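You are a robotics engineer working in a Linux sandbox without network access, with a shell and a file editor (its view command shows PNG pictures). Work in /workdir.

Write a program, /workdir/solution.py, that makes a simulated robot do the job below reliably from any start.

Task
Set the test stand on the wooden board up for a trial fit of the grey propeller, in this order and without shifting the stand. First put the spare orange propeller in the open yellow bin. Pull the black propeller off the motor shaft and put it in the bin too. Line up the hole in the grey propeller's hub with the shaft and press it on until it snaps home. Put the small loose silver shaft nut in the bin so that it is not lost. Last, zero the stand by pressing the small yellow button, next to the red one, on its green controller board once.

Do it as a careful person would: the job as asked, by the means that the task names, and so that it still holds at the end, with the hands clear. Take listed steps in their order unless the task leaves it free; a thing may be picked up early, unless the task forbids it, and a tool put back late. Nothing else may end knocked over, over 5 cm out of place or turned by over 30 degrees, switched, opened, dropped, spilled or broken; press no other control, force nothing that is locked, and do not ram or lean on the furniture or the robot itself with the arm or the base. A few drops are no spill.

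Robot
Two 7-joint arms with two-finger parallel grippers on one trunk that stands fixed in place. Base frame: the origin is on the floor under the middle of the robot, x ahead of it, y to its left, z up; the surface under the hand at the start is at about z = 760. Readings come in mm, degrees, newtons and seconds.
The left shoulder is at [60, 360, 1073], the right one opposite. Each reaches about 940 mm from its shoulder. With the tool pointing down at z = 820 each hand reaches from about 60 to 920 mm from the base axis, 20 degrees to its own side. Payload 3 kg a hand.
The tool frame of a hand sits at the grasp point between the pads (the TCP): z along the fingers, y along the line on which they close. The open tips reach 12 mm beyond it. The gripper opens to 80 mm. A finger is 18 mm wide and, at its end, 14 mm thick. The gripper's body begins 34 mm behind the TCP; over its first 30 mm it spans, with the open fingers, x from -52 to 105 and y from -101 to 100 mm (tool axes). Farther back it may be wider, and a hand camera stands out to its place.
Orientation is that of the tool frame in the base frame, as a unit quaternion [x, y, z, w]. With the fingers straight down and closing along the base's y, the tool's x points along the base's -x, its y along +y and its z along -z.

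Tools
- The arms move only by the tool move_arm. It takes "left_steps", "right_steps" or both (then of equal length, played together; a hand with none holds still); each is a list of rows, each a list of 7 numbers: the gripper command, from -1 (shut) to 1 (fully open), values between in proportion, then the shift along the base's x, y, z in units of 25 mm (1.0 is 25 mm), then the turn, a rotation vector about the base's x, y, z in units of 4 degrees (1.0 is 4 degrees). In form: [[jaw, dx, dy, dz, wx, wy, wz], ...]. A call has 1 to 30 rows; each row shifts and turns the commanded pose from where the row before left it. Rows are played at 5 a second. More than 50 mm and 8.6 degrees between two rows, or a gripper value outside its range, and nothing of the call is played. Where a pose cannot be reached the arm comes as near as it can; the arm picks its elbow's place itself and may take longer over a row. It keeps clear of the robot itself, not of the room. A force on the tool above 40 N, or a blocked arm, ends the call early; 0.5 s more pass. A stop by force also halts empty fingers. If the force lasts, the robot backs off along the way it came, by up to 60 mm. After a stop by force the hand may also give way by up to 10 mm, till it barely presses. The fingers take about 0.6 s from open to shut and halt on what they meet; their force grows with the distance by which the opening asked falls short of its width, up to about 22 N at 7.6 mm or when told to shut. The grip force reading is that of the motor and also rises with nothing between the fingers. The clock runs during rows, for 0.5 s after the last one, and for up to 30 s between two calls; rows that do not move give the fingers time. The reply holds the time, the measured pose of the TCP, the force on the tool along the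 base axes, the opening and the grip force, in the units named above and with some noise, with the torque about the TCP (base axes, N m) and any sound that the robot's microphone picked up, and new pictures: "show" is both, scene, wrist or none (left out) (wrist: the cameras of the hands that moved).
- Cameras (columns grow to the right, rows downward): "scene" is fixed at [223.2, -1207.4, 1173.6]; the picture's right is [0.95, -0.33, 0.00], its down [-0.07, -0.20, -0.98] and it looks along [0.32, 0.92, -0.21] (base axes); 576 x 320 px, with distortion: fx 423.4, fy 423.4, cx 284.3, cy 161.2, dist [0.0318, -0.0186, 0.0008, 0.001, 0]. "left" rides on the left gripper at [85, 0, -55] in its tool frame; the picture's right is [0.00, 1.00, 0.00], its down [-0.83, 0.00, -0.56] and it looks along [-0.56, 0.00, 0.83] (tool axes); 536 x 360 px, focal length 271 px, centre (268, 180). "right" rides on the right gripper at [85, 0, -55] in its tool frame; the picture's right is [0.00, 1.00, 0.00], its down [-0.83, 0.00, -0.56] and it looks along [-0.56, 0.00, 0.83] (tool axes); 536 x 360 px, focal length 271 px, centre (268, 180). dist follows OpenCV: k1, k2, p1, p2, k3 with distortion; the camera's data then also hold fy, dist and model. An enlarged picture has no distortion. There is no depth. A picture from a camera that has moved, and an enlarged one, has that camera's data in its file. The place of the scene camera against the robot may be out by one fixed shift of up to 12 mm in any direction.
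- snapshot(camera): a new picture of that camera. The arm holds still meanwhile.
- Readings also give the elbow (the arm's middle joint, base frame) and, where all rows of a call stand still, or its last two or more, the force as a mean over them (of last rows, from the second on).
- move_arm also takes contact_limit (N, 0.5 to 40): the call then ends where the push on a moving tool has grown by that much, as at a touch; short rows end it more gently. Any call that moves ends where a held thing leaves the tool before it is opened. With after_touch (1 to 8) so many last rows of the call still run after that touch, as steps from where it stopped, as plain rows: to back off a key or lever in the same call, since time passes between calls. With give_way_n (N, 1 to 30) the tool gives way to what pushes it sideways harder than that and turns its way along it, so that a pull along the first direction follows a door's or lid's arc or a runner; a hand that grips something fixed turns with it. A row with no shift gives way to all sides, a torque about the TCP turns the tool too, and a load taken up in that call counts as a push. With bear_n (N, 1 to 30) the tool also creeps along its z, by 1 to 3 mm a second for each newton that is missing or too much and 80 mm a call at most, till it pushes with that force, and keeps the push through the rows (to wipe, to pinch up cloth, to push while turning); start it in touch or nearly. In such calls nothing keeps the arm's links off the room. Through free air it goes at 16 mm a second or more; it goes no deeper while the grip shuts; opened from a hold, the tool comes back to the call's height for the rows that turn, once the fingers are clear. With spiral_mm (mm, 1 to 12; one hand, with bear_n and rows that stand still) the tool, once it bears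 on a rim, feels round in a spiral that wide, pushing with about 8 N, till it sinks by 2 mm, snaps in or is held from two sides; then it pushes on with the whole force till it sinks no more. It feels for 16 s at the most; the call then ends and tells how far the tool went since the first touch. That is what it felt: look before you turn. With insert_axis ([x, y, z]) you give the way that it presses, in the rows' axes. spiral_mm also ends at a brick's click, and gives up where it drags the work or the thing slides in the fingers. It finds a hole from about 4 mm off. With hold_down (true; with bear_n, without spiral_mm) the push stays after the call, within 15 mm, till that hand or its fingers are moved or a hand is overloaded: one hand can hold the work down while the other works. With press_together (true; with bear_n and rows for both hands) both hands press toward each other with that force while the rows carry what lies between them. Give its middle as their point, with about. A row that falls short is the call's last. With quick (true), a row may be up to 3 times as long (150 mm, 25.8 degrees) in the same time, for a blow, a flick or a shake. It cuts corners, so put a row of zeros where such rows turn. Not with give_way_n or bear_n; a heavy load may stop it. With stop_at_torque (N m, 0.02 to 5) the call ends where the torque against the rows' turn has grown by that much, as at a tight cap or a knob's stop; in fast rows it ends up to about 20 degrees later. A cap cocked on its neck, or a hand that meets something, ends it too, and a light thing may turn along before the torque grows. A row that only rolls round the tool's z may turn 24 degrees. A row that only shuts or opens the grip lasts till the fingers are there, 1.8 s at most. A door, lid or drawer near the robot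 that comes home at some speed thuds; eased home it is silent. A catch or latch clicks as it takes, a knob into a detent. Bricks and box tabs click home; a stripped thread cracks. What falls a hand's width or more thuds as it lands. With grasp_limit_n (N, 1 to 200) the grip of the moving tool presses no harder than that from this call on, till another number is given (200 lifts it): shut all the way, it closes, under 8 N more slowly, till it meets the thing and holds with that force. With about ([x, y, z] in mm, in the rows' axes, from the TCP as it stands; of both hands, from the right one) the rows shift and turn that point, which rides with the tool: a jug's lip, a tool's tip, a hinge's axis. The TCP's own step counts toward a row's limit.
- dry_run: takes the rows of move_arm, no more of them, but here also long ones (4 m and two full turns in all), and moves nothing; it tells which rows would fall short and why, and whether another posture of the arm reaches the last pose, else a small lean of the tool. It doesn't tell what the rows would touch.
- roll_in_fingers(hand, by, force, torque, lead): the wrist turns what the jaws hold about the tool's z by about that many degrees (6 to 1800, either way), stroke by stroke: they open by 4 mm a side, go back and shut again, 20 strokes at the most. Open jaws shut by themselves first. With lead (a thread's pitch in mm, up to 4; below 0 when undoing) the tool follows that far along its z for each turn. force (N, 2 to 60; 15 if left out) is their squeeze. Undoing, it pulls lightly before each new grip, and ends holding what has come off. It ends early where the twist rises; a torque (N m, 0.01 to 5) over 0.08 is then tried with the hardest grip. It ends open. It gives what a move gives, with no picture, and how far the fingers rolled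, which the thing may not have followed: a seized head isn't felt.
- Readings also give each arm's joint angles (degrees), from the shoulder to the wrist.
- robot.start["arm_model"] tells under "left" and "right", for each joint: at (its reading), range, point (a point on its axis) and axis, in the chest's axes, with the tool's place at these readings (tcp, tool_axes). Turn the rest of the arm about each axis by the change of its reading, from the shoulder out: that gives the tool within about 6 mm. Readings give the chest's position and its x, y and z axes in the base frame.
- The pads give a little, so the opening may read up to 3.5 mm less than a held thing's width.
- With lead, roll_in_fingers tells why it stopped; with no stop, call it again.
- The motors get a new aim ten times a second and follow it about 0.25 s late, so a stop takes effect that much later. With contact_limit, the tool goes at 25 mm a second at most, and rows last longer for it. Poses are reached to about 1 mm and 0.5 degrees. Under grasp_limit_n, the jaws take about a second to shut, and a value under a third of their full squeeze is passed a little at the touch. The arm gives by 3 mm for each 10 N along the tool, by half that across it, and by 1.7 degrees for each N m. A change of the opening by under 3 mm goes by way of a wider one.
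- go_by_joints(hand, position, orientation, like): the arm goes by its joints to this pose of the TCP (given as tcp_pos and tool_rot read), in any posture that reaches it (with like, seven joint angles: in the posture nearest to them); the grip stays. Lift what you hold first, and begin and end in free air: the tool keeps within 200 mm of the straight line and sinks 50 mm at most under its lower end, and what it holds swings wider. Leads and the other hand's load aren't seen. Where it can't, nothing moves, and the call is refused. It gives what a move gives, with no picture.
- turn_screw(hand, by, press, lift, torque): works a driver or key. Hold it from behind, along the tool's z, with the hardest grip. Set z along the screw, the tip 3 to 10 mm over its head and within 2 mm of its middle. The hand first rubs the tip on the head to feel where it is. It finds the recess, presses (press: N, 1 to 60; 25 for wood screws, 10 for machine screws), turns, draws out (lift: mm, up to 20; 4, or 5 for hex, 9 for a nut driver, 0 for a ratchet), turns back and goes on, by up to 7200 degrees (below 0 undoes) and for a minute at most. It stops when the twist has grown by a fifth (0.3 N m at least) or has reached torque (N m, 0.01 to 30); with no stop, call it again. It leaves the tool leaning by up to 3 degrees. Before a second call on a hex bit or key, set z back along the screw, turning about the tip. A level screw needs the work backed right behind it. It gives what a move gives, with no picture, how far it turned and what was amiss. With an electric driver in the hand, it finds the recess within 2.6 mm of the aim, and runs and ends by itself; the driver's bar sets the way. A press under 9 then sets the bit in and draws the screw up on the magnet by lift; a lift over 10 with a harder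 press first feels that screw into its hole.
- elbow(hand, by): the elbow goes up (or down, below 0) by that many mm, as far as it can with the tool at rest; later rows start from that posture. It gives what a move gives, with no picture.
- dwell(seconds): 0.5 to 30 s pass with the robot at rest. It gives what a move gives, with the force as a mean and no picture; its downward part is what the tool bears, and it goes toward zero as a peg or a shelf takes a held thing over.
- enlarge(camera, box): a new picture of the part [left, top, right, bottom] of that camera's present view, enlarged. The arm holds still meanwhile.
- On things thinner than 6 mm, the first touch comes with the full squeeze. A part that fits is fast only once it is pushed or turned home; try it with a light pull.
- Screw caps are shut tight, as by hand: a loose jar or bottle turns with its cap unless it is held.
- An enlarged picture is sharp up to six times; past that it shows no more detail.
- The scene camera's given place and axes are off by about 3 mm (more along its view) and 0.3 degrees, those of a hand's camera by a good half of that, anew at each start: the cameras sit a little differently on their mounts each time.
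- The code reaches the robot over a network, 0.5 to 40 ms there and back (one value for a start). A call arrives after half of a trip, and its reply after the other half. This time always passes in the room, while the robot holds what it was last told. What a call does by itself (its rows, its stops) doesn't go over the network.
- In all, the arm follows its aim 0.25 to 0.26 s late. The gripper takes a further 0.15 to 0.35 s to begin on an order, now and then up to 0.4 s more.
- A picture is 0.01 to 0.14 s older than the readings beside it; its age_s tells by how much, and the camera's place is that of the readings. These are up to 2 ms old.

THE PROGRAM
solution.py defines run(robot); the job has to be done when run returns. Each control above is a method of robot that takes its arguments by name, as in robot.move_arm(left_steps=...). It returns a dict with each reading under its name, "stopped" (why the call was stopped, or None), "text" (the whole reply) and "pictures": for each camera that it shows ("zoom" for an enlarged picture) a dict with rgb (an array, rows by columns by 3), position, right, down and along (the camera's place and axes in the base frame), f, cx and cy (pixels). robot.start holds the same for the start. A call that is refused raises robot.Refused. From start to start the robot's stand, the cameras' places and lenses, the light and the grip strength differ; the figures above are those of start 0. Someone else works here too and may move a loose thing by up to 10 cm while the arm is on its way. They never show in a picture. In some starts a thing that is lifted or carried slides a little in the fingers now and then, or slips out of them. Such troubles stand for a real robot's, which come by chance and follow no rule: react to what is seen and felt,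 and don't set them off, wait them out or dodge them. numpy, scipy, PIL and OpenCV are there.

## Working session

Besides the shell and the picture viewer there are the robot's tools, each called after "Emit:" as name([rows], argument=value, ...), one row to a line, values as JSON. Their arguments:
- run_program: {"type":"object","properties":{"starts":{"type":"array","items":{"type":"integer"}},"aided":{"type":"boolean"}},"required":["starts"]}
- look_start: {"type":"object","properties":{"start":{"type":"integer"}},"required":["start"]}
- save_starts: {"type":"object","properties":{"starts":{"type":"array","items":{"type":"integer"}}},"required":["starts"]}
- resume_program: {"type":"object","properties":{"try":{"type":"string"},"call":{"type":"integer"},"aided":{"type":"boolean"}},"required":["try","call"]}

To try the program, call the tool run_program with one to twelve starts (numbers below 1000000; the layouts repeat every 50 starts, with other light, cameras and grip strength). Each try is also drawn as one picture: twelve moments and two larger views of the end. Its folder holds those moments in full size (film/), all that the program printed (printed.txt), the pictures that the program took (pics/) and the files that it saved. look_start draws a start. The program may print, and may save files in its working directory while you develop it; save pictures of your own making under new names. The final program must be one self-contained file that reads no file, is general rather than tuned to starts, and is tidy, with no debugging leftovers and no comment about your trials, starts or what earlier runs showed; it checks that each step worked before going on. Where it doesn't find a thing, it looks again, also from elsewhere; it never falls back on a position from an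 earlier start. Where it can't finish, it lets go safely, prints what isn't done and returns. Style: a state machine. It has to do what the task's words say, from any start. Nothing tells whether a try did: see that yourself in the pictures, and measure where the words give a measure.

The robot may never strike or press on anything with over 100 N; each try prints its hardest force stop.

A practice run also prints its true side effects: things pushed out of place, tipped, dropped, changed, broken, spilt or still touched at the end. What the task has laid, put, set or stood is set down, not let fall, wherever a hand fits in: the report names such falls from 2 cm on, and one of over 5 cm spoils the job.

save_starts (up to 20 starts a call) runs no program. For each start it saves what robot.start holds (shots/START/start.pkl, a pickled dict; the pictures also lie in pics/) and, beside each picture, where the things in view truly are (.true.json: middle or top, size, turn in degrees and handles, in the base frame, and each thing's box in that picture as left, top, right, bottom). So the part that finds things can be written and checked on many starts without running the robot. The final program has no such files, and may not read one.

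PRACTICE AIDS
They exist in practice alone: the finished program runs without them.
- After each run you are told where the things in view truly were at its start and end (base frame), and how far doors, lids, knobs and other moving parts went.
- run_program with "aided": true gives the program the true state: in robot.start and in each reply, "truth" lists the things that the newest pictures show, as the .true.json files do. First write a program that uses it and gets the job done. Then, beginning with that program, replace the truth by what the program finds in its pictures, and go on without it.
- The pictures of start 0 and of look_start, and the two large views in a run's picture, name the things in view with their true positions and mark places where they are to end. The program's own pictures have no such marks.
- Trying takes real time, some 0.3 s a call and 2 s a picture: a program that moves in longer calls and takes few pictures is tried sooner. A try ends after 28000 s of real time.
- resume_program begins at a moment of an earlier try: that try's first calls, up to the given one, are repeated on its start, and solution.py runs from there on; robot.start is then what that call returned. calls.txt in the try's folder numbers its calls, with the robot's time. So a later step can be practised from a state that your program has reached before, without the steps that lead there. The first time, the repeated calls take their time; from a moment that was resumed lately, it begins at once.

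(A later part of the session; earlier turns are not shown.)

Emit:
run_program(starts=[1,2,3,5,6,7,8,9], aided=true)

```text
start 1: the program ran to its end; ended at 214 s after 138 calls; force stops 0; side effects: spinner was dropped, not set down; orange propeller was let fall 4 cm into its place; spinner nut was let fall 8 cm into its place; picture: runs/014_start1/film.png
truly, at the start (base frame, mm): orange propeller middle [450.0, -220.0, 765.0], turned -90.0 degrees; parts bin middle [450.0, 230.0, 822.0], turned -90.0 degrees; motor bell middle [727.0, -63.0, 874.0], turned to 0.0 degrees (shut 0.0, open 360.0); black propeller middle [711.0, -47.0, 874.0], turned -134.0 degrees; spinner nut middle [543.0, -120.0, 765.0], turned -90.0 degrees; pliers middle [685.0, 267.0, 768.0], turned -8.0 degrees; grey propeller middle [480.0, 0.0, 765.0], turned 0.0 degrees; plug adapter middle [681.0, 396.0, 764.0], turned -75.0 degrees
truly, at the end (base frame, mm): orange propeller middle [473.0, 224.0, 769.0], turned 24.0 degrees; parts bin middle [450.0, 230.0, 822.0], turned -90.0 degrees; motor bell middle [727.0, -63.0, 874.0], turned to -0.1 degrees (shut 0.0, open 360.0); black propeller middle [439.0, 246.0, 769.0], turned 163.0 degrees; spinner nut middle [448.0, 232.0, 769.0], turned -151.0 degrees; zero button middle [809.0, -184.0, 785.0], slid to -0.0 (shut 0.0, open 1.0); marker pen middle [360.0, -400.0, 769.0], turned -90.0 degrees; 4 mm hex key middle [630.0, -415.0, 762.0], turned -70.0 degrees; plug adapter middle [681.0, 396.0, 764.0], turned -75.0 degrees; pliers middle [685.0, 267.0, 768.0], turned -8.0 degrees; small battery middle [685.0, -530.0, 778.0], turned 178.0 degrees; logger's USB plug middle [757.0, -399.0, 764.0], turned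 96.0 degrees; big battery middle [730.0, -180.0, 781.0], turned 148.0 degrees
truly, parts that move: motor bell turns from 0 (shut) to 360 (open) degrees: 0 at the start, -0.2 to 0 on the way, -0.1 at the end; zero button slides from 0 (shut) to 1 (open) mm: -0 at the start, -0 to -0 on the way, -0 at the end; record button slides from 0 (shut) to 1 (open) mm: -0 at the start, -0 to -0 on the way, -0 at the end
the force on the tool changed by as much as was asked; the commanded pose now lies on the row's line, as far along as the tool got stopped in row 3 (left hand): the force on the tool changed by as much as was asked; the commanded pose now lies on the row's line, as far along as the tool got
188  left [450. 282. 796.] err [  0.5 -56.5  81.6] 0.1 F [0.3 1.4 2.8] w 9.1 38.5 J [ 25   8   4 141 -38  56 -33] stopped in row 2 (left hand): the force on the tool changed by as much as was asked; the commanded pose now lies on the row's line, as far along as the tool got stopped in row 2 (left hand): the force on the tool changed by as much as was asked; the commanded pose now lies on the row's line, as far along as the tool got
>> spinner nut p1 (array([-2.3,  0.5,  7.7]), [451.0, 228.0, 870.0], 178.0, 56, [862.0, 878.0]) w 9.1 38.5
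189  left [450.5 225.5 877.6] err [-0.7  0.1  0.1] 0.4 F [0.3 0.  1.5] w 22.3 0.1 J [ 25   8   4 141 -38  56 -32]  
190  left [450.  207.4 902.5] err [-1.4  0.3  0.1] 0.4 F [-0.1 -0.7  1.1] w 22.3 0.1 J [ 26   5   6 140 -35  61 -34]  
>> spinner nut p2 (array([-57.1,  -1.1, 123.2]), [448.0, 232.0, 769.0], -151.0, 90, [762.0, 776.0]) w 22.3 0.1
192  left [448.6 207.7 982.6] err [-1.1  0.5  0. ] 0.4 F [-0.3 -0.8 -0.2] w 22.3 0.0 J [ 26  -4   7 138 -31  70 -41]  
193  left [ 448.6  207.7 1000. ] err [-1.   0.8 -0.6] 0.5 F [ 0.1 -1.2  0.5] w 22.3 0.2 J [ 26  -6   7 137 -30  72 -42]  
196  left [ 480.  380. 1080.] err [-0.1  1.8 -1.8] 0.5 F [-0.4 -0.8  0.5] w 22.3 0.0 J [  8 -23 -10 141  -4  62   1]  
199  right [ 600. -260. 1020.] err [-1.3  0.1  0. ] 0.4 F [0.1 0.5 0. ] w 0.0 30.4 J [ 11   3  -1 122   0  54  10]  
202  right [ 781.6 -216.9  960.9] err [-1.6  0.1  0.7] 0.0 F [-0.2 -1.2  0. ] w 0.0 30.2 J [ -2  30  14 103  25  22 -53]  
204  right [ 811.6 -186.9  806.9] err [-2.  -0.5  0.4] 0.1 F [ 0.6 -0.4 -0.6] w 0.0 30.2 J [  0  52  16  91  23  12 -55]  
205 fix right [ 811.6 -186.9  806.9] err [-0.4 -0.1  0.4] 0.1 F [ 1.1 -0.3  0.6] w 0.0 30.3 J [  1  53  15  90  23  12 -55]  
>> press [ 1.1 -0.9  7.1] a touch in row 12; it went on from row 13 | heard: click, click, click, click
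211  right [ 781.6 -216.9  960.9] err [-0.   0.4 -0.2] 0.1 F [-0.6 -0.2  0.6] w 0.0 30.3 J [ -4  31  16 103  23  21 -51]  
212  right [ 781.6 -216.9 1000. ] err [ 0.2  0.6 -2. ] 0.1 F [ 0.3  0.1 -0.7] w 0.0 31.0 J [ -3  27  15 102  22  25 -49]  
214  right [ 480. -380. 1080.] err [-2.9  1.8  0. ] 0.3 F [-0.1  0.   0.1] w 0.0 30.2 J [ -9 -23   6 141   3  62  -5]

start 2: the program ran to its end; ended at 229 s after 145 calls; force stops 0; side effects: prop was dropped, not set down; orange propeller was let fall 5 cm into its place; black propeller was let fall 9 cm into its place; picture: runs/014_start2/film.png
truly, at the start (base frame, mm): orange propeller middle [500.0, -270.0, 765.0], turned -90.0 degrees; parts bin middle [500.0, 180.0, 822.0], turned -90.0 degrees; motor bell middle [777.0, -113.0, 874.0], turned to 0.0 degrees (shut 0.0, open 360.0); black propeller middle [761.0, -97.0, 874.0], turned -134.0 degrees; spinner nut middle [593.0, -170.0, 765.0], turned -90.0 degrees; big battery middle [780.0, -230.0, 781.0], turned 148.0 degrees; marker pen middle [410.0, -450.0, 769.0], turned -90.0 degrees; grey propeller middle [530.0, -50.0, 765.0], turned 0.0 degrees; 4 mm hex key middle [680.0, -465.0, 762.0], turned -70.0 degrees
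truly, at the end (base frame, mm): orange propeller middle [523.0, 150.0, 769.0], turned 24.0 degrees; parts bin middle [498.0, 177.0, 822.0], turned -90.0 degrees; motor bell middle [778.0, -114.0, 874.0], turned to 70.1 degrees (shut 0.0, open 360.0); black propeller middle [547.0, -158.0, 765.0], turned -94.0 degrees; spinner nut middle [488.0, 238.0, 769.0], turned -30.0 degrees; zero button middle [860.0, -233.0, 785.0], slid to -0.0 (shut 0.0, open 1.0); marker pen middle [410.0, -450.0, 769.0], turned -90.0 degrees; 4 mm hex key middle [680.0, -465.0, 762.0], turned -70.0 degrees; plug adapter middle [731.0, 346.0, 764.0], turned -75.0 degrees; pliers middle [735.0, 217.0, 768.0], turned -8.0 degrees; small battery middle [735.0, -580.0, 778.0], turned 178.0 degrees; big battery middle [780.0, -230.0, 781.0], turned 148.0 degrees
truly, parts that move: motor bell turns from 0 (shut) to 360 (open) degrees: 0 at the start, -0.2 to 70.1 on the way, 70.1 at the end; zero button slides from 0 (shut) to 1 (open) mm: -0 at the start, -0 to -0 on the way, -0 at the end; record button slides from 0 (shut) to 1 (open) mm: -0 at the start, -0 to -0 on the way, -0 at the end
1 67 45]  
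>> spinner nut held (array([-3. ,  0.2,  7.2]), [592.0, -170.0, 958.0], -91.0, 91, [953.0, 963.0]) w 9.0 30.0
191  left [500.  146.  958.9] err [ 0.9 -1.8 -0.1] 0.3 F [-0.9  0.4  0. ] w 9.0 30.1 J [ 33  10   3 122 -30  72 -38]  
192  left [500.  157.4 902.5] err [ 1.  -1.   0.1] 0.3 F [ 0.4  0.6 -0.5] w 9.0 30.1 J [ 32  15   2 125 -32  65 -35]  
193 fix left [500.  157.4 902.5] err [ 0.3 -1.   0.4] 0.4 F [ 0.   0.4 -1. ] w 9.0 29.8 J [ 32  15   2 125 -32  66 -36]  
194 fix left [500.  157.4 902.5] err [-0.1  0.2 -0.2] 0.4 F [ 0.  -0.1  0.2] w 9.0 29.9 J [ 32  15   2 126 -33  65 -35]  
198  left [500.  214.8 820.6] err [-1.1  1.5 -0.6] 0.5 F [0.1 0.7 0.2] w 9.0 30.1 J [ 28  21  -1 132 -40  52 -32]  
201  left [500. 232. 796.] err [-0.4  1.6 -0.7] 0.5 F [-0.4 -0.4 -0.6] w 9.0 29.9 J [ 27  24  -3 132 -42  48 -30]  
>> spinner nut p1 None w 9.0 29.9
203  left [500. 232. 796.] err [-0.4  1.5 -0.8] 0.5 F [ 0.   0.6 -0.3] w 21.9 0.0 J [ 27  24  -3 132 -42  48 -30]  
205  left [500.  157.4 902.5] err [-0.6  0.4 -2.3] 0.5 F [-0.6 -0.1 -0.2] w 21.9 0.1 J [ 31  15   3 126 -33  64 -35]  
>> spinner nut p2 (array([ -8.9, -12. , 153.5]), [488.0, 238.0, 769.0], -30.0, 90, [762.0, 775.0]) w 21.9 0.1
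206  left [499.4 157.8 980.2] err [-1.4  1.1 -1.4] 0.6 F [ 0.3 -0.3 -0.7] w 21.9 0.0 J [ 31   7   4 124 -30  73 -40]  
207  left [ 499.4  157.8 1000. ] err [-1.5  1.2 -1.2] 0.5 F [0.6 0.3 0.9] w 21.9 0.1 J [ 31   5   4 123 -29  75 -42]  
211  left [ 480.  380. 1080.] err [-0.6  2.1 -1.5] 0.3 F [ 0.  -0.4  0.5] w 21.9 0.0 J [ 14 -24 -16 141  -7  62   3]  
213  right [ 600. -260. 1020.] err [-2.   0.2 -0.5] 0.2 F [-0.1 -0.9 -0.2] w 0.0 23.7 J [  7   3   4 123   0  54  11]  
216  right [ 831.6 -266.9  960.9] err [-2.2 -2.  -1. ] 0.3 F [-0.2 -0.1  0.1] w 0.0 23.1 J [ -8  38  16  91  19  28 -52]  
218  right [ 861.6 -236.9  806.9] err [-1.7 -0.5 -1.6] 0.3 F [0.  0.1 0. ] w 0.0 23.8 J [ -4  60  16  77  16  20 -53]  
220 fix right [ 861.6 -236.9  806.9] err [-0.3 -0.2  0.7] 0.2 F [ 1.  -0.1  0. ] w 0.0 23.4 J [ -4  60  16  77  17  20 -53]  
>> press [-0.6 -0.2  7.4] a touch in row 12; it went on from row 13 | heard: click
226  right [ 831.6 -266.9  960.9] err [1.4 0.1 1.5] 0.0 F [-0.8 -0.2 -0.3] w 0.0 22.8 J [ -9  38  18  91  18  27 -52]  
227  right [ 831.6 -266.9 1000. ] err [1.3 2.1 1.6] 0.0 F [-0.1 -0.2 -0.5] w 0.0 23.2 J [ -9  35  17  90  17  31 -50]  
229  right [ 480. -380. 1080.] err [1.7 1.7 2. ] 0.0 F [ 0.4  0.5 -0.9] w 0.0 23.5 J [-12 -23   9 140   4  62  -6]

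start 3: the program ran to its end; ended at 201 s after 136 calls; force stops 0; side effects: spinner was dropped, not set down; spinner nut was let fall 10 cm into its place; picture: runs/014_start3/film.png
truly, at the start (base frame, mm): orange propeller middle [500.0, -220.0, 765.0], turned -90.0 degrees; parts bin middle [500.0, 230.0, 822.0], turned -90.0 degrees; motor bell middle [777.0, -63.0, 874.0], turned to 0.0 degrees (shut 0.0, open 360.0); black propeller middle [761.0, -47.0, 874.0], turned -134.0 degrees; spinner nut middle [593.0, -120.0, 765.0], turned -90.0 degrees; marker pen middle [410.0, -400.0, 769.0], turned -90.0 degrees; 4 mm hex key middle [680.0, -415.0, 762.0], turned -70.0 degrees
truly, at the end (base frame, mm): orange propeller middle [503.0, 241.0, 769.0], turned 31.0 degrees; parts bin middle [501.0, 231.0, 822.0], turned -90.0 degrees; motor bell middle [777.0, -63.0, 874.0], turned to 0.0 degrees (shut 0.0, open 360.0); black propeller middle [496.0, 222.0, 772.0], turned -171.0 degrees; spinner nut middle [504.0, 288.0, 769.0], turned 131.0 degrees; zero button middle [860.0, -183.0, 785.0], slid to -0.0 (shut 0.0, open 1.0); marker pen middle [410.0, -400.0, 769.0], turned -90.0 degrees; 4 mm hex key middle [680.0, -415.0, 762.0], turned -70.0 degrees; plug adapter middle [731.0, 397.0, 764.0], turned -75.0 degrees; pliers middle [735.0, 267.0, 768.0], turned -8.0 degrees; small battery middle [735.0, -530.0, 778.0], turned 178.0 degrees
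truly, parts that move: motor bell turns from 0 (shut) to 360 (open) degrees: 0 at the start, -0.1 to 0 on the way, 0 at the end; zero button slides from 0 (shut) to 1 (open) mm: -0 at the start, -0 to -0 on the way, -0 at the end; record button slides from 0 (shut) to 1 (open) mm: -0 at the start, -0 to -0 on the way, -0 at the end
ow 3 (left hand): the force on the tool changed by as much as was asked; the commanded pose now lies on the row's line, as far along as the tool got stopped in row 3 (left hand): the force on the tool changed by as much as was asked; the commanded pose now lies on the row's line, as far along as the tool got
174  left [500. 282. 796.] err [  0.7 -56.1  81.8] 0.2 F [0.9 1.8 3. ] w 8.7 41.1 J [ 20  13   6 133 -39  58 -35] stopped in row 2 (left hand): the force on the tool changed by as much as was asked; the commanded pose now lies on the row's line, as far along as the tool got stopped in row 2 (left hand): the force on the tool changed by as much as was asked; the commanded pose now lies on the row's line, as far along as the tool got
>> spinner nut p1 (array([-3.6,  0.3, 10.6]), [501.0, 229.0, 867.0], 164.0, 55, [858.0, 876.0]) w 8.7 41.1
176  left [500.7 225.9 877.8] err [-0.1  0.   0. ] 0.1 F [-0.5  0.7  0.5] w 21.7 0.0 J [ 20  13   6 133 -39  58 -35]  
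177  left [500.  207.4 902.5] err [-0.1  0.5 -0.6] 0.0 F [0.4 0.7 0.4] w 21.7 0.0 J [ 21  12   8 131 -36  62 -37]  
>> spinner nut p2 (array([-10.5,   4.3, 154.8]), [504.0, 288.0, 769.0], 131.0, 90, [764.0, 774.0]) w 21.7 0.0
178  left [499.9 207.9 981.9] err [ 0.9  1.3 -0.9] 0.1 F [ 0.1  0.3 -0.4] w 21.7 0.1 J [ 21   3   8 129 -32  70 -43]  
179  left [ 499.9  207.9 1000. ] err [ 0.9  1.6 -1.5] 0.1 F [-0.3  0.   0.1] w 21.7 0.1 J [ 21   1   9 129 -32  72 -44]  
183  left [ 480.  380. 1080.] err [ 2.2  1.2 -2.7] 0.4 F [ 0.9 -1.1 -0.1] w 21.7 0.1 J [  5 -22  -7 140  -3  62   0]  
185  right [ 600. -260. 1020.] err [-0.6 -4.   0.4] 0.5 F [ 0.2 -0.2  0.6] w 0.0 32.0 J [ 10   3   0 123   0  54  10]  
188  right [ 831.6 -216.9  960.9] err [ 0.2 -2.7  1.3] 0.3 F [-0.3 -1.3  0.5] w 0.0 32.1 J [ -3  38  14  89  18  27 -48]  
190  right [ 861.6 -186.9  806.9] err [-0.1 -1.3  0.8] 0.3 F [ 0.1 -0.2  0.5] w 0.0 31.7 J [  2  61  14  74  16  20 -49]  
191 fix right [ 861.6 -186.9  806.9] err [-0.1 -0.2  0.7] 0.4 F [ 0.1 -0.6 -0.6] w 0.0 31.6 J [  2  61  14  74  16  20 -49]  
>> press [0.1 0.7 8.6] a touch in row 12; it went on from row 13 | heard: click, click
197  right [ 831.6 -216.9  960.9] err [ 1.4  0.5 -0.5] 0.2 F [0.2 0.1 0.8] w 0.0 31.6 J [ -3  39  15  89  17  27 -47]  
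198  right [ 831.6 -216.9 1000. ] err [-0.1  0.5  0.3] 0.2 F [ 0.2  0.  -0.4] w 0.0 32.2 J [ -3  36  15  89  16  30 -46]  
201  right [ 480. -380. 1080.] err [ 1.6 -2.2  0.2] 0.5 F [ 0.7 -0.2 -1.2] w 0.0 31.8 J [ -9 -22   6 141   2  61  -5]

start 5: the program ran to its end; ended at 207 s after 136 calls; force stops 0; side effects: spinner was dropped, not set down; orange propeller was let fall 4 cm into its place; spinner nut was let fall 9 cm into its place; picture: runs/014_start5/film.png
truly, at the start (base frame, mm): orange propeller middle [450.0, -220.0, 765.0], turned -90.0 degrees; parts bin middle [450.0, 230.0, 822.0], turned -90.0 degrees; motor bell middle [727.0, -63.0, 874.0], turned to 0.0 degrees (shut 0.0, open 360.0); black propeller middle [711.0, -47.0, 874.0], turned -134.0 degrees; spinner nut middle [543.0, -120.0, 765.0], turned -90.0 degrees; big battery middle [730.0, -180.0, 781.0], turned 148.0 degrees; grey propeller middle [480.0, 0.0, 765.0], turned 0.0 degrees; pliers middle [685.0, 267.0, 768.0], turned -8.0 degrees
truly, at the end (base frame, mm): orange propeller middle [468.0, 219.0, 769.0], turned 33.0 degrees; parts bin middle [450.0, 231.0, 822.0], turned -90.0 degrees; motor bell middle [727.0, -63.0, 874.0], turned to 8.7 degrees (shut 0.0, open 360.0); black propeller middle [442.0, 242.0, 769.0], turned 161.0 degrees; spinner nut middle [452.0, 236.0, 769.0], turned -170.0 degrees; zero button middle [810.0, -183.0, 785.0], slid to -0.0 (shut 0.0, open 1.0); marker pen middle [360.0, -400.0, 769.0], turned -90.0 degrees; 4 mm hex key middle [630.0, -415.0, 762.0], turned -70.0 degrees; plug adapter middle [681.0, 396.0, 764.0], turned -75.0 degrees; pliers middle [685.0, 267.0, 768.0], turned -8.0 degrees; small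 battery middle [685.0, -530.0, 778.0], turned 178.0 degrees; logger's USB plug middle [757.0, -399.0, 764.0], turned 96.0 degrees; big battery middle [730.0, -180.0, 781.0], turned 148.0 degrees
truly, parts that move: motor bell turns from 0 (shut) to 360 (open) degrees: 0 at the start, -0.1 to 8.7 on the way, 8.7 at the end; zero button slides from 0 (shut) to 1 (open) mm: -0 at the start, -0 to -0 on the way, -0 at the end; record button slides from 0 (shut) to 1 (open) mm: -0 at the start, -0 to -0 on the way, -0 at the end
ool got stopped in row 3 (left hand): the force on the tool changed by as much as was asked; the commanded pose now lies on the row's line, as far along as the tool got
181  left [450. 282. 796.] err [  0.8 -58.   81.8] 0.0 F [-0.6  0.7  0.8] w 9.1 25.0 J [ 26   8   4 141 -37  57 -32] stopped in row 2 (left hand): the force on the tool changed by as much as was asked; the commanded pose now lies on the row's line, as far along as the tool got stopped in row 2 (left hand): the force on the tool changed by as much as was asked; the commanded pose now lies on the row's line, as far along as the tool got
>> spinner nut p1 (array([-3.4,  0.2,  8.4]), [451.0, 226.0, 869.0], 179.0, 56, [862.0, 877.0]) w 9.1 25.0
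183  left [450.8 224.  877.8] err [ 0.1 -0.1  0. ] 0.0 F [0.7 0.1 0.5] w 22.1 0.1 J [ 26   8   4 141 -37  57 -32]  heard: thud
184  left [450.  207.4 902.5] err [-0.3 -0.1 -0.4] 0.1 F [ 0.4 -0.8 -0.5] w 22.1 0.1 J [ 27   6   5 139 -34  60 -34]  
>> spinner nut p2 (array([-52.6,   2.3, 125.6]), [452.0, 236.0, 769.0], -170.0, 116, [761.0, 776.0]) w 22.1 0.1
186  left [449.7 207.3 982.1] err [-1.   0.4 -0.7] 0.1 F [-0.9 -0.1  0.8] w 22.1 0.0 J [ 27  -4   6 138 -30  70 -40]  
186  left [ 449.7  207.3 1000. ] err [-0.6 -0.2 -0.6] 0.1 F [-0.7 -0.1 -1. ] w 22.1 0.0 J [ 27  -6   6 136 -30  72 -42]  
190  left [ 480.  380. 1080.] err [-0.4 -0.1 -0.2] 0.3 F [ 0.6 -0.1  0.5] w 22.1 0.1 J [  8 -23 -10 141  -5  62   1]  
192  right [ 600. -260. 1020.] err [ 0.7  0.4 -1.4] 0.3 F [-0.2  0.1  0.5] w 0.0 19.2 J [ 10   4   1 122   0  54  10]  
194  right [ 781.6 -216.9  960.9] err [ 0.7  0.2 -2. ] 0.3 F [ 0.5  0.  -0.2] w 0.0 19.1 J [ -3  31  16 103  23  21 -51]  
196  right [ 811.6 -186.9  806.9] err [ 1.7  1.5 -1. ] 0.3 F [-0.2  0.2  0.5] w 0.0 19.3 J [  0  53  16  90  20  12 -52]  
197 fix right [ 811.6 -186.9  806.9] err [ 0.3 -1.2 -0.2] 0.3 F [-0.4  0.  -0.6] w 0.0 19.1 J [ -1  53  16  90  21  12 -53]  
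198 fix right [ 811.6 -186.9  806.9] err [-0.4  0.5 -0.2] 0.2 F [-0.4 -0.5 -0.6] w 0.0 19.8 J [  0  53  16  90  21  11 -53]  
>> press [-0.9  0.2  8.8] a touch in row 10; it went on from row 13 | heard: click
203  right [ 781.6 -216.9  960.9] err [ 0.2  1.3 -0. ] 0.2 F [-0.2  0.5 -0.1] w 0.0 19.1 J [ -5  31  18 103  21  21 -50]  
204  right [ 781.6 -216.9 1000. ] err [-0.3  0.5  0.8] 0.2 F [-0.5  0.  -0.6] w 0.0 19.2 J [ -5  27  17 103  20  25 -48]  
207  right [ 480. -380. 1080.] err [ 0.2  0.  -0.8] 0.4 F [-0.2  1.  -0.2] w 0.0 19.4 J [-11 -23   7 141   4  62  -6]

start 6: the program ran to its end; ended at 210 s after 131 calls; force stops 0; side effects: orange propeller was let fall 4 cm into its place; picture: runs/014_start6/film.png
truly, at the start (base frame, mm): orange propeller middle [500.0, -270.0, 765.0], turned -90.0 degrees; parts bin middle [500.0, 180.0, 822.0], turned -90.0 degrees; motor bell middle [777.0, -113.0, 874.0], turned to 0.0 degrees (shut 0.0, open 360.0); black propeller middle [761.0, -97.0, 874.0], turned -134.0 degrees; spinner nut middle [593.0, -170.0, 765.0], turned -90.0 degrees; marker pen middle [410.0, -450.0, 769.0], turned -90.0 degrees; 4 mm hex key middle [680.0, -465.0, 762.0], turned -70.0 degrees; big battery middle [780.0, -230.0, 781.0], turned 148.0 degrees; small screw middle [733.0, -491.0, 762.0], turned -70.0 degrees; small screw middle [770.0, -487.0, 762.0], turned -15.0 degrees; pliers middle [735.0, 217.0, 768.0], turned -8.0 degrees; grey propeller middle [530.0, -50.0, 765.0], turned 0.0 degrees; logger's USB plug middle [807.0, -449.0, 764.0], turned 96.0 degrees; small battery middle [735.0, -580.0, 778.0], turned 178.0 degrees
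truly, at the end (base frame, mm): orange propeller middle [524.0, 156.0, 769.0], turned 18.0 degrees; parts bin middle [499.0, 182.0, 822.0], turned -90.0 degrees; motor bell middle [777.0, -113.0, 874.0], turned to 10.7 degrees (shut 0.0, open 360.0); black propeller middle [496.0, 194.0, 772.0], turned -176.0 degrees; spinner nut middle [621.0, -135.0, 765.0], turned -20.0 degrees; zero button middle [860.0, -232.0, 785.0], slid to -0.0 (shut 0.0, open 1.0); marker pen middle [410.0, -450.0, 769.0], turned -90.0 degrees; 4 mm hex key middle [680.0, -465.0, 762.0], turned -70.0 degrees; plug adapter middle [731.0, 346.0, 764.0], turned -75.0 degrees; small screw middle [733.0, -491.0, 762.0], turned -70.0 degrees; pliers middle [735.0, 217.0, 768.0], turned -8.0 degrees; small battery middle [735.0, -580.0, 778.0], turned 178.0 degrees; small screw middle [770.0, -487.0, 762.0], turned -15.0 degrees; grey propeller middle [760.0, -97.0, 874.0], turned 46.0 degrees; big battery middle [780.0, -230.0, 781.0], turned 148.0 degrees
truly, parts that move: motor bell turns from 0 (shut) to 360 (open) degrees: 0 at the start, -0.1 to 10.7 on the way, 10.7 at the end; zero button slides from 0 (shut) to 1 (open) mm: -0 at the start, -0 to -0 on the way, -0 at the end; record button slides from 0 (shut) to 1 (open) mm: -0 at the start, -0 to -0 on the way, -0 at the end
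ose now lies on the row's line, as far along as the tool got
183  left [500. 232. 796.] err [  1.  -50.6  70.4] 0.2 F [0.7 0.  1.2] w 0.0 31.4 J [ 27  11  -3 138 -18  37   6] stopped in row 2 (left hand): the force on the tool changed by as much as was asked; the commanded pose now lies on the row's line, as far along as the tool got stopped in row 2 (left hand): the force on the tool changed by as much as was asked; the commanded pose now lies on the row's line, as far along as the tool got
>> spinner nut p1 (array([-279.8, -213.1,   32.9]), [621.0, -135.0, 765.0], -20.0, 116, [756.0, 773.0]) w 0.0 31.4
184  left [501.  181.4 866.4] err [0. 0. 0.] 0.0 F [-0.2  0.4  0.6] w 21.9 0.1 J [ 27  11  -3 138 -18  37   7]  
186  left [500.  157.4 902.5] err [-0.8  2.1 -0.1] 0.1 F [0.2 0.6 0.1] w 21.9 0.1 J [ 28   7  -1 136 -16  43   7]  
>> spinner nut p2 (array([-273.6, -200.9,   72.2]), [621.0, -135.0, 765.0], -20.0, 116, [756.0, 773.0]) w 21.9 0.1
187  left [499.2 159.5 982.4] err [-0.3  0.4 -1.3] 0.1 F [1.  0.3 0.1] w 21.9 0.0 J [ 28  -2  -1 134 -14  54   4]  
188  left [ 499.2  159.5 1000. ] err [ 0.3  0.5 -2.4] 0.1 F [ 0.   0.  -0.2] w 21.9 0.1 J [ 28  -3   0 133 -13  56   3]  
190  left [ 480.  380. 1080.] err [-2.1  2.5  0.2] 0.3 F [-0.4  0.1  0.5] w 21.9 0.1 J [ 13 -24 -15 141  -7  62   3]  
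191  right [ 600. -260. 1020.] err [-2.2  0.2 -1.1] 0.7 F [0.3 0.1 0.3] w 0.0 31.9 J [  6   3   4 122   0  55  10]  
195  right [ 831.6 -266.9  960.9] err [ 1.3 -1.5 -0.4] 0.6 F [-0.3  0.3  0.7] w 0.0 31.7 J [ -8  38  17  90  18  28 -52]  
198  right [ 861.6 -236.9  806.9] err [-0.8 -1.3 -1.8] 0.5 F [ 0.   0.9 -0.2] w 0.0 31.2 J [ -4  60  16  76  16  20 -53]  
199 fix right [ 861.6 -236.9  806.9] err [-0.5 -0.6 -0.9] 0.4 F [ 0.7  0.3 -0.3] w 0.0 32.5 J [ -4  60  17  77  16  20 -54]  
200 fix right [ 861.6 -236.9  806.9] err [0.5 0.8 0.4] 0.1 F [ 0.7  0.  -0.6] w 0.0 31.9 J [ -4  60  16  76  16  20 -53]  
201 fix right [ 861.6 -236.9  806.9] err [-0.  -0.6  0.3] 0.1 F [ 0.   0.1 -0.3] w 0.0 31.7 J [ -4  60  16  76  16  20 -53]  
>> press [-0.2  0.2  8.2] a touch in row 11; it went on from row 13 | heard: click
206  right [ 831.6 -266.9  960.9] err [-0.5  1.7 -0.2] 0.2 F [-0.1  0.3  0.2] w 0.0 32.0 J [ -9  38  18  91  18  27 -51]  
207  right [ 831.6 -266.9 1000. ] err [ 0.3  0.3 -1.7] 0.2 F [-0.1 -0.3 -0.8] w 0.0 31.5 J [ -9  35  18  90  17  31 -50]  
210  right [ 480. -380. 1080.] err [-0.8 -0.5 -1.1] 0.1 F [ 0.1  0.  -0.1] w 0.0 31.7 J [-13 -23   9 141   4  62  -6]

start 7: the program ran to its end; ended at 212 s after 144 calls; force stops 0; side effects: spinner was dropped, not set down; spinner nut was let fall 9 cm into its place; picture: runs/014_start7/film.png
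truly, at the start (base frame, mm): orange propeller middle [500.0, -220.0, 765.0], turned -90.0 degrees; parts bin middle [500.0, 230.0, 822.0], turned -90.0 degrees; motor bell middle [777.0, -63.0, 874.0], turned to 0.0 degrees (shut 0.0, open 360.0); black propeller middle [761.0, -47.0, 874.0], turned -134.0 degrees; spinner nut middle [593.0, -120.0, 765.0], turned -90.0 degrees; 4 mm hex key middle [680.0, -415.0, 762.0], turned -70.0 degrees; marker pen middle [410.0, -400.0, 769.0], turned -90.0 degrees; small battery middle [735.0, -530.0, 778.0], turned 178.0 degrees; logger's USB plug middle [807.0, -399.0, 764.0], turned 96.0 degrees; big battery middle [780.0, -180.0, 781.0], turned 148.0 degrees
truly, at the end (base frame, mm): orange propeller middle [527.0, 223.0, 769.0], turned 36.0 degrees; parts bin middle [500.0, 231.0, 822.0], turned -90.0 degrees; motor bell middle [777.0, -63.0, 874.0], turned to -0.5 degrees (shut 0.0, open 360.0); black propeller middle [491.0, 238.0, 769.0], turned 161.0 degrees; spinner nut middle [501.0, 229.0, 769.0], turned -176.0 degrees; zero button middle [864.0, -181.0, 785.0], slid to -0.0 (shut 0.0, open 1.0); marker pen middle [410.0, -400.0, 769.0], turned -90.0 degrees; 4 mm hex key middle [680.0, -415.0, 762.0], turned -70.0 degrees; plug adapter middle [731.0, 397.0, 764.0], turned -75.0 degrees; pliers middle [735.0, 267.0, 768.0], turned -8.0 degrees; small battery middle [735.0, -530.0, 778.0], turned 178.0 degrees
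truly, parts that move: motor bell turns from 0 (shut) to 360 (open) degrees: 0 at the start, -0.5 to 0 on the way, -0.5 at the end; zero button slides from 0 (shut) to 1 (open) mm: -0 at the start, -0 to -0 on the way, -0 at the end; record button slides from 0 (shut) to 1 (open) mm: -0 at the start, -0 to -0 on the way, -0 at the end
 as the tool got stopped in row 3 (left hand): the force on the tool changed by as much as was asked; the commanded pose now lies on the row's line, as far along as the tool got
184  left [500. 282. 796.] err [ -0.5 -57.8  81.4] 0.2 F [0.1 0.9 1.2] w 9.1 29.9 J [ 25  13   2 133 -38  58 -36] stopped in row 2 (left hand): the force on the tool changed by as much as was asked; the commanded pose now lies on the row's line, as far along as the tool got stopped in row 2 (left hand): the force on the tool changed by as much as was asked; the commanded pose now lies on the row's line, as far along as the tool got
>> spinner nut p1 (array([-3.3,  0.5,  7.9]), [500.0, 226.0, 869.0], 176.0, 55, [861.0, 877.0]) w 9.1 29.9
186  left [499.5 224.2 877.4] err [-0.2 -0.1  0.1] 0.5 F [0.6 0.5 1.2] w 22.1 0.1 J [ 25  13   2 133 -38  57 -36]  heard: thud
188  left [500.  207.4 902.5] err [ 0.7  0.6 -0.3] 0.5 F [ 0.2 -0.7  0.5] w 22.1 0.0 J [ 26  11   3 131 -36  61 -37]  
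>> spinner nut p2 (array([-58.8,   0.3, 121.4]), [501.0, 229.0, 769.0], -176.0, 90, [764.0, 774.0]) w 22.1 0.0
189  left [500.7 208.  982.2] err [-0.6  2.7 -1.7] 0.2 F [ 0.7 -0.3  0. ] w 22.1 0.0 J [ 26   3   4 130 -32  70 -43]  
189  left [ 500.7  208.  1000. ] err [-0.5  2.1 -2.7] 0.3 F [-0.2  0.1  0.1] w 22.1 0.1 J [ 26   1   4 129 -32  72 -44]  
193  left [ 480.  380. 1080.] err [0.9 1.5 0.1] 0.1 F [ 0.1 -0.3 -0.7] w 22.1 0.0 J [  9 -23 -11 141  -5  62   1]  
195  right [ 600. -260. 1020.] err [ 2.5 -3.8 -1.4] 0.3 F [-1.   0.2  0.5] w 0.0 23.4 J [  4   4   6 122   0  54  10]  
198  right [ 831.6 -216.9  960.9] err [ 2.5 -3.  -3.3] 0.3 F [-0.1 -0.9  0.1] w 0.0 23.6 J [ -7  40  19  89  13  26 -45]  
200  right [ 861.6 -186.9  806.9] err [ 1.4 -1.5 -2.9] 0.2 F [-0.5  0.7 -1. ] w 0.0 23.2 J [ -1  62  17  73  10  19 -45]  
201 fix right [ 861.6 -186.9  806.9] err [ 0.8 -0.3  0.9] 0.3 F [0.3 0.8 0.1] w 0.0 23.5 J [ -1  62  17  74  10  20 -45]  
202 fix right [ 861.6 -186.9  806.9] err [ 0.5 -0.1  0.4] 0.2 F [-0.5 -0.7  0.2] w 0.0 23.1 J [ -1  62  17  74  10  19 -45]  
>> press [-1.3 -0.4  7.3] a touch in row 11; it went on from row 13 | heard: click, click
207  right [ 831.6 -216.9  960.9] err [ 0.9  0.1 -0.4] 0.1 F [-0.3  0.8  0.4] w 0.0 23.4 J [ -7  40  20  90  12  26 -44]  
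208  right [ 831.6 -216.9 1000. ] err [-1.8 -1.8 -0.5] 0.1 F [0.2 0.9 0. ] w 0.0 23.8 J [ -7  36  20  90  12  30 -43]  
212  right [ 480. -380. 1080.] err [ 2.5 -1.1 -0.3] 0.3 F [0.2 0.6 0.2] w 0.0 23.2 J [-14 -22  10 140   4  62  -6]

start 8: the program ran to its end; ended at 202 s after 137 calls; force stops 0; side effects: spinner was dropped, not set down; orange propeller was let fall 4 cm into its place; spinner nut was let fall 10 cm into its place; picture: runs/014_start8/film.png
truly, at the start (base frame, mm): orange propeller middle [550.0, -270.0, 765.0], turned -90.0 degrees; parts bin middle [550.0, 180.0, 822.0], turned -90.0 degrees; motor bell middle [827.0, -113.0, 874.0], turned to 0.0 degrees (shut 0.0, open 360.0); black propeller middle [811.0, -97.0, 874.0], turned -134.0 degrees; spinner nut middle [643.0, -170.0, 765.0], turned -90.0 degrees; marker pen middle [460.0, -450.0, 769.0], turned -90.0 degrees
truly, at the end (base frame, mm): orange propeller middle [567.0, 170.0, 769.0], turned 28.0 degrees; parts bin middle [549.0, 183.0, 822.0], turned -90.0 degrees; motor bell middle [827.0, -113.0, 874.0], turned to -0.5 degrees (shut 0.0, open 360.0); black propeller middle [540.0, 185.0, 769.0], turned 161.0 degrees; spinner nut middle [555.0, 177.0, 769.0], turned 176.0 degrees; zero button middle [910.0, -233.0, 785.0], slid to -0.0 (shut 0.0, open 1.0); marker pen middle [460.0, -450.0, 769.0], turned -90.0 degrees; 4 mm hex key middle [730.0, -465.0, 762.0], turned -70.0 degrees; plug adapter middle [781.0, 346.0, 764.0], turned -75.0 degrees
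truly, parts that move: motor bell turns from 0 (shut) to 360 (open) degrees: 0 at the start, -0.5 to 0 on the way, -0.5 at the end; zero button slides from 0 (shut) to 1 (open) mm: -0 at the start, -0 to -0 on the way, -0 at the end; record button slides from 0 (shut) to 1 (open) mm: -0 at the start, -0 to -0 on the way, -0 at the end
now lies on the row's line, as far along as the tool got
175  left [550. 232. 796.] err [  0.1 -58.7  79.8] 0.1 F [-1.4  0.1  0.1] w 9.2 31.3 J [ 29  22   0 119 -34  63 -38] stopped in row 2 (left hand): the force on the tool changed by as much as was asked; the commanded pose now lies on the row's line, as far along as the tool got stopped in row 2 (left hand): the force on the tool changed by as much as was asked; the commanded pose now lies on the row's line, as far along as the tool got
>> spinner nut p1 (array([-3. , -0.1,  7.4]), [550.0, 175.0, 868.0], 178.0, 55, [860.0, 876.0]) w 9.2 31.3
176  left [550.1 173.3 875.8] err [-0.1  0.   0.1] 0.0 F [ 0.6  0.8 -0.1] w 21.7 0.2 J [ 29  22   0 119 -34  63 -38]  heard: thud
178  left [550.  157.4 902.5] err [-0.3  1.2  1.5] 0.0 F [-0.7 -0.5  0.4] w 21.7 0.0 J [ 30  20   2 117 -33  66 -39]  
>> spinner nut p2 (array([-61.8,   5.6, 121.4]), [555.0, 177.0, 769.0], 176.0, 90, [762.0, 776.0]) w 21.7 0.0
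179  left [549.7 158.6 984. ] err [0.4 0.7 2.2] 0.1 F [-1.3 -0.5  0.3] w 21.7 0.1 J [ 30  13   2 115 -30  75 -44]  
180  left [ 549.7  158.6 1000. ] err [0.6 0.6 3.1] 0.2 F [-0.7 -0.1 -0.5] w 21.7 0.0 J [ 30  12   2 114 -30  77 -45]  
184  left [ 480.  380. 1080.] err [-0.8  1.7  1.5] 0.5 F [0.4 0.6 0.4] w 21.7 0.1 J [ 11 -23 -13 140  -6  63   2]  
185  right [ 600. -260. 1020.] err [ 4.4 -0.9 -3. ] 0.3 F [ 0.2 -0.4 -0.3] w 0.0 23.7 J [  5   4   5 122   0  54  10]  
188  right [ 881.6 -266.9  960.9] err [ 4.2 -1.3 -3.3] 0.3 F [-0.3 -0.1 -0.2] w 0.0 23.8 J [ -7  49  17  72  12  35 -48]  
190  right [ 911.6 -236.9  806.9] err [ 2.7  1.5 -1.5] 0.3 F [-0.2 -0.6 -0.1] w 0.0 24.2 J [ -1  74  15  50  10  33 -47]  
191 fix right [ 911.6 -236.9  806.9] err [ 1.4 -0.4 -0.2] 0.2 F [-0.1 -0.7 -0.4] w 0.0 23.9 J [ -2  73  16  51  10  32 -48]  
192 fix right [ 911.6 -236.9  806.9] err [-1.  -0.4  0.3] 0.2 F [0. 0. 0.] w 0.0 23.8 J [ -2  72  16  53  10  30 -48]  
193 fix right [ 911.6 -236.9  806.9] err [ 0.4 -0.1  0.3] 0.3 F [-0.7 -0.8  0.5] w 0.0 23.7 J [ -2  72  16  52  10  31 -48]  
>> press [ 0.4 -1.6  8.5] a touch in row 11; it went on from row 13 | heard: click
198  right [ 881.6 -266.9  960.9] err [-2.2  1.6  2.1] 0.6 F [ 0.3  0.  -0.5] w 0.0 23.7 J [ -8  47  18  75  12  34 -47]  
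199  right [ 881.6 -266.9 1000. ] err [-1.3  1.   1.4] 0.6 F [ 0.7  0.6 -0.7] w 0.0 24.2 J [ -8  45  17  74  12  38 -45]  
202  right [ 480. -380. 1080.] err [ 0.8 -1.1  1.3] 0.4 F [ 1.  -0.5  0.3] w 0.0 24.7 J [-12 -23   9 140   4  62  -6]

start 9: the program ran to its end; ended at 215 s after 144 calls; force stops 0; side effects: none; picture: runs/014_start9/film.png
truly, at the start (base frame, mm): orange propeller middle [450.0, -220.0, 765.0], turned -90.0 degrees; parts bin middle [450.0, 230.0, 822.0], turned -90.0 degrees; motor bell middle [727.0, -63.0, 874.0], turned to 0.0 degrees (shut 0.0, open 360.0); black propeller middle [711.0, -47.0, 874.0], turned -134.0 degrees; spinner nut middle [543.0, -120.0, 765.0], turned -90.0 degrees; pliers middle [685.0, 267.0, 768.0], turned -8.0 degrees; marker pen middle [360.0, -400.0, 769.0], turned -90.0 degrees; motor wire middle [830.0, -22.0, 796.0]; grey propeller middle [480.0, 0.0, 765.0], turned 0.0 degrees; motor wire middle [830.0, -18.0, 792.0]; motor wire middle [833.0, -26.0, 796.0]; sleeved power module middle [824.0, 12.0, 773.0], turned 161.0 degrees; plug adapter middle [681.0, 396.0, 764.0], turned -75.0 degrees; module plug middle [783.0, -31.0, 773.0], turned 106.0 degrees; 4 mm hex key middle [630.0, -415.0, 762.0], turned -70.0 degrees; big battery middle [730.0, -180.0, 781.0], turned 148.0 degrees
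truly, at the end (base frame, mm): orange propeller middle [474.0, 218.0, 769.0], turned 37.0 degrees; parts bin middle [450.0, 229.0, 822.0], turned -90.0 degrees; motor bell middle [727.0, -63.0, 874.0], turned to 5.6 degrees (shut 0.0, open 360.0); black propeller middle [442.0, 240.0, 769.0], turned 162.0 degrees; spinner nut middle [450.0, 290.0, 769.0], turned 178.0 degrees; zero button middle [810.0, -183.0, 785.0], slid to -0.0 (shut 0.0, open 1.0); marker pen middle [360.0, -400.0, 769.0], turned -90.0 degrees; 4 mm hex key middle [630.0, -415.0, 762.0], turned -70.0 degrees; plug adapter middle [681.0, 396.0, 764.0], turned -75.0 degrees; small battery middle [685.0, -530.0, 778.0], turned 178.0 degrees; logger's USB plug middle [757.0, -399.0, 764.0], turned 96.0 degrees; big battery middle [730.0, -180.0, 781.0], turned 148.0 degrees
truly, parts that move: motor bell turns from 0 (shut) to 360 (open) degrees: 0 at the start, -0.1 to 5.6 on the way, 5.6 at the end; zero button slides from 0 (shut) to 1 (open) mm: -0 at the start, -0 to -0 on the way, -0 at the end; record button slides from 0 (shut) to 1 (open) mm: -0 at the start, -0 to -0 on the way, -0 at the end
6.0], -92.0, 90, [951.0, 961.0]) w 9.0 25.0
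179  left [450.  196.  958.9] err [ 1.2 -1.3 -0.6] 0.4 F [-1.6  0.2  0.1] w 9.0 25.0 J [ 27   0   7 136 -31  68 -38]  
180  left [450.  207.4 902.5] err [-0.5 -3.4  0.6] 0.4 F [-0.6 -1.5 -0.1] w 9.0 24.9 J [ 26   6   6 139 -34  61 -33]  
181 fix left [450.  207.4 902.5] err [ 0.3  1.5 -0.6] 0.3 F [ 0.3 -0.2 -0.2] w 9.0 25.1 J [ 26   5   6 139 -35  60 -34]  
182 fix left [450.  207.4 902.5] err [ 0.1 -0.6  0.9] 0.4 F [0.  0.1 0. ] w 9.0 24.7 J [ 26   6   6 139 -35  61 -34]  
183 fix left [450.  207.4 902.5] err [ 0.4  1.1 -0.3] 0.4 F [ 0.5 -0.9  0. ] w 9.0 25.2 J [ 26   5   6 139 -35  60 -34]  
188  left [450.  264.8 820.6] err [ 0.4  4.1 -0.9] 0.3 F [-0.3 -0.5  0.3] w 9.0 25.4 J [ 22  14   1 144 -46  48 -28]  
190  left [450. 282. 796.] err [ 0.   3.7 -1.6] 0.3 F [ 0.7 -0.8  0.2] w 9.0 25.2 J [ 21  18  -1 144 -50  44 -26]  
>> spinner nut p1 (array([-2.9,  0. ,  8.2]), [450.0, 288.0, 786.0], 178.0, 55, [778.0, 793.0]) w 9.0 25.2
192  left [450. 282. 796.] err [-0.1  3.7 -1.5] 0.3 F [ 0.3  0.1 -0.2] w 22.5 0.0 J [ 21  18  -1 144 -50  44 -26]  
194  left [450.  207.4 902.5] err [ 1.5  2.9 -0.8] 0.3 F [0.3 0.9 1.2] w 22.5 0.0 J [ 25   5   6 139 -35  60 -34]  
>> spinner nut p2 (array([-10.3,  -1.4, 154.4]), [450.0, 290.0, 769.0], 178.0, 90, [764.0, 774.0]) w 22.5 0.0
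195  left [451.5 210.3 981.7] err [2.8 3.8 1.4] 0.3 F [ 0.1  1.  -0.2] w 22.5 0.1 J [ 25  -4   7 137 -31  70 -42]  
196  left [ 451.5  210.3 1000. ] err [1.7 3.3 0.1] 0.5 F [ 0.8  0.4 -0.4] w 22.5 0.0 J [ 25  -6   7 136 -30  72 -43]  
200  left [ 480.  380. 1080.] err [ 0.2  2.6 -0.3] 0.3 F [ 0.1  0.5 -0.1] w 22.5 0.0 J [  9 -23 -12 141  -5  62   1]  
202  right [ 600. -260. 1020.] err [-2.3  0.  -3.2] 0.5 F [0.2 0.1 0. ] w 0.1 19.0 J [ 11   3   0 123   0  54  10]  
204  right [ 781.6 -216.9  960.9] err [-0.3  0.6 -1.4] 0.6 F [0.  0.2 0. ] w 0.1 19.2 J [ -2  30  15 103  24  22 -52]  
206  right [ 811.6 -186.9  806.9] err [-0.2  0.3 -0.6] 0.6 F [0.2 0.8 0.8] w 0.1 18.6 J [  0  53  15  90  22  12 -54]  
>> press [2.  2.3 7. ] a touch in row 10; it went on from row 13 | heard: click, click, click
211  right [ 781.6 -216.9  960.9] err [ 1.8  0.4 -1.3] 0.1 F [ 0.5  0.3 -0.5] w 0.1 18.3 J [ -4  31  16 102  22  22 -51]  
212  right [ 781.6 -216.9 1000. ] err [ 2.1 -2.3 -1.1] 0.0 F [-0.2 -0.1 -0.4] w 0.1 18.8 J [ -4  27  15 102  21  26 -49]  
215  right [ 480. -380. 1080.] err [-0.6 -1.4  3. ] 0.3 F [ 0.5  0.2 -0.4] w 0.1 18.8 J [ -9 -23   6 141   2  62  -5]
```

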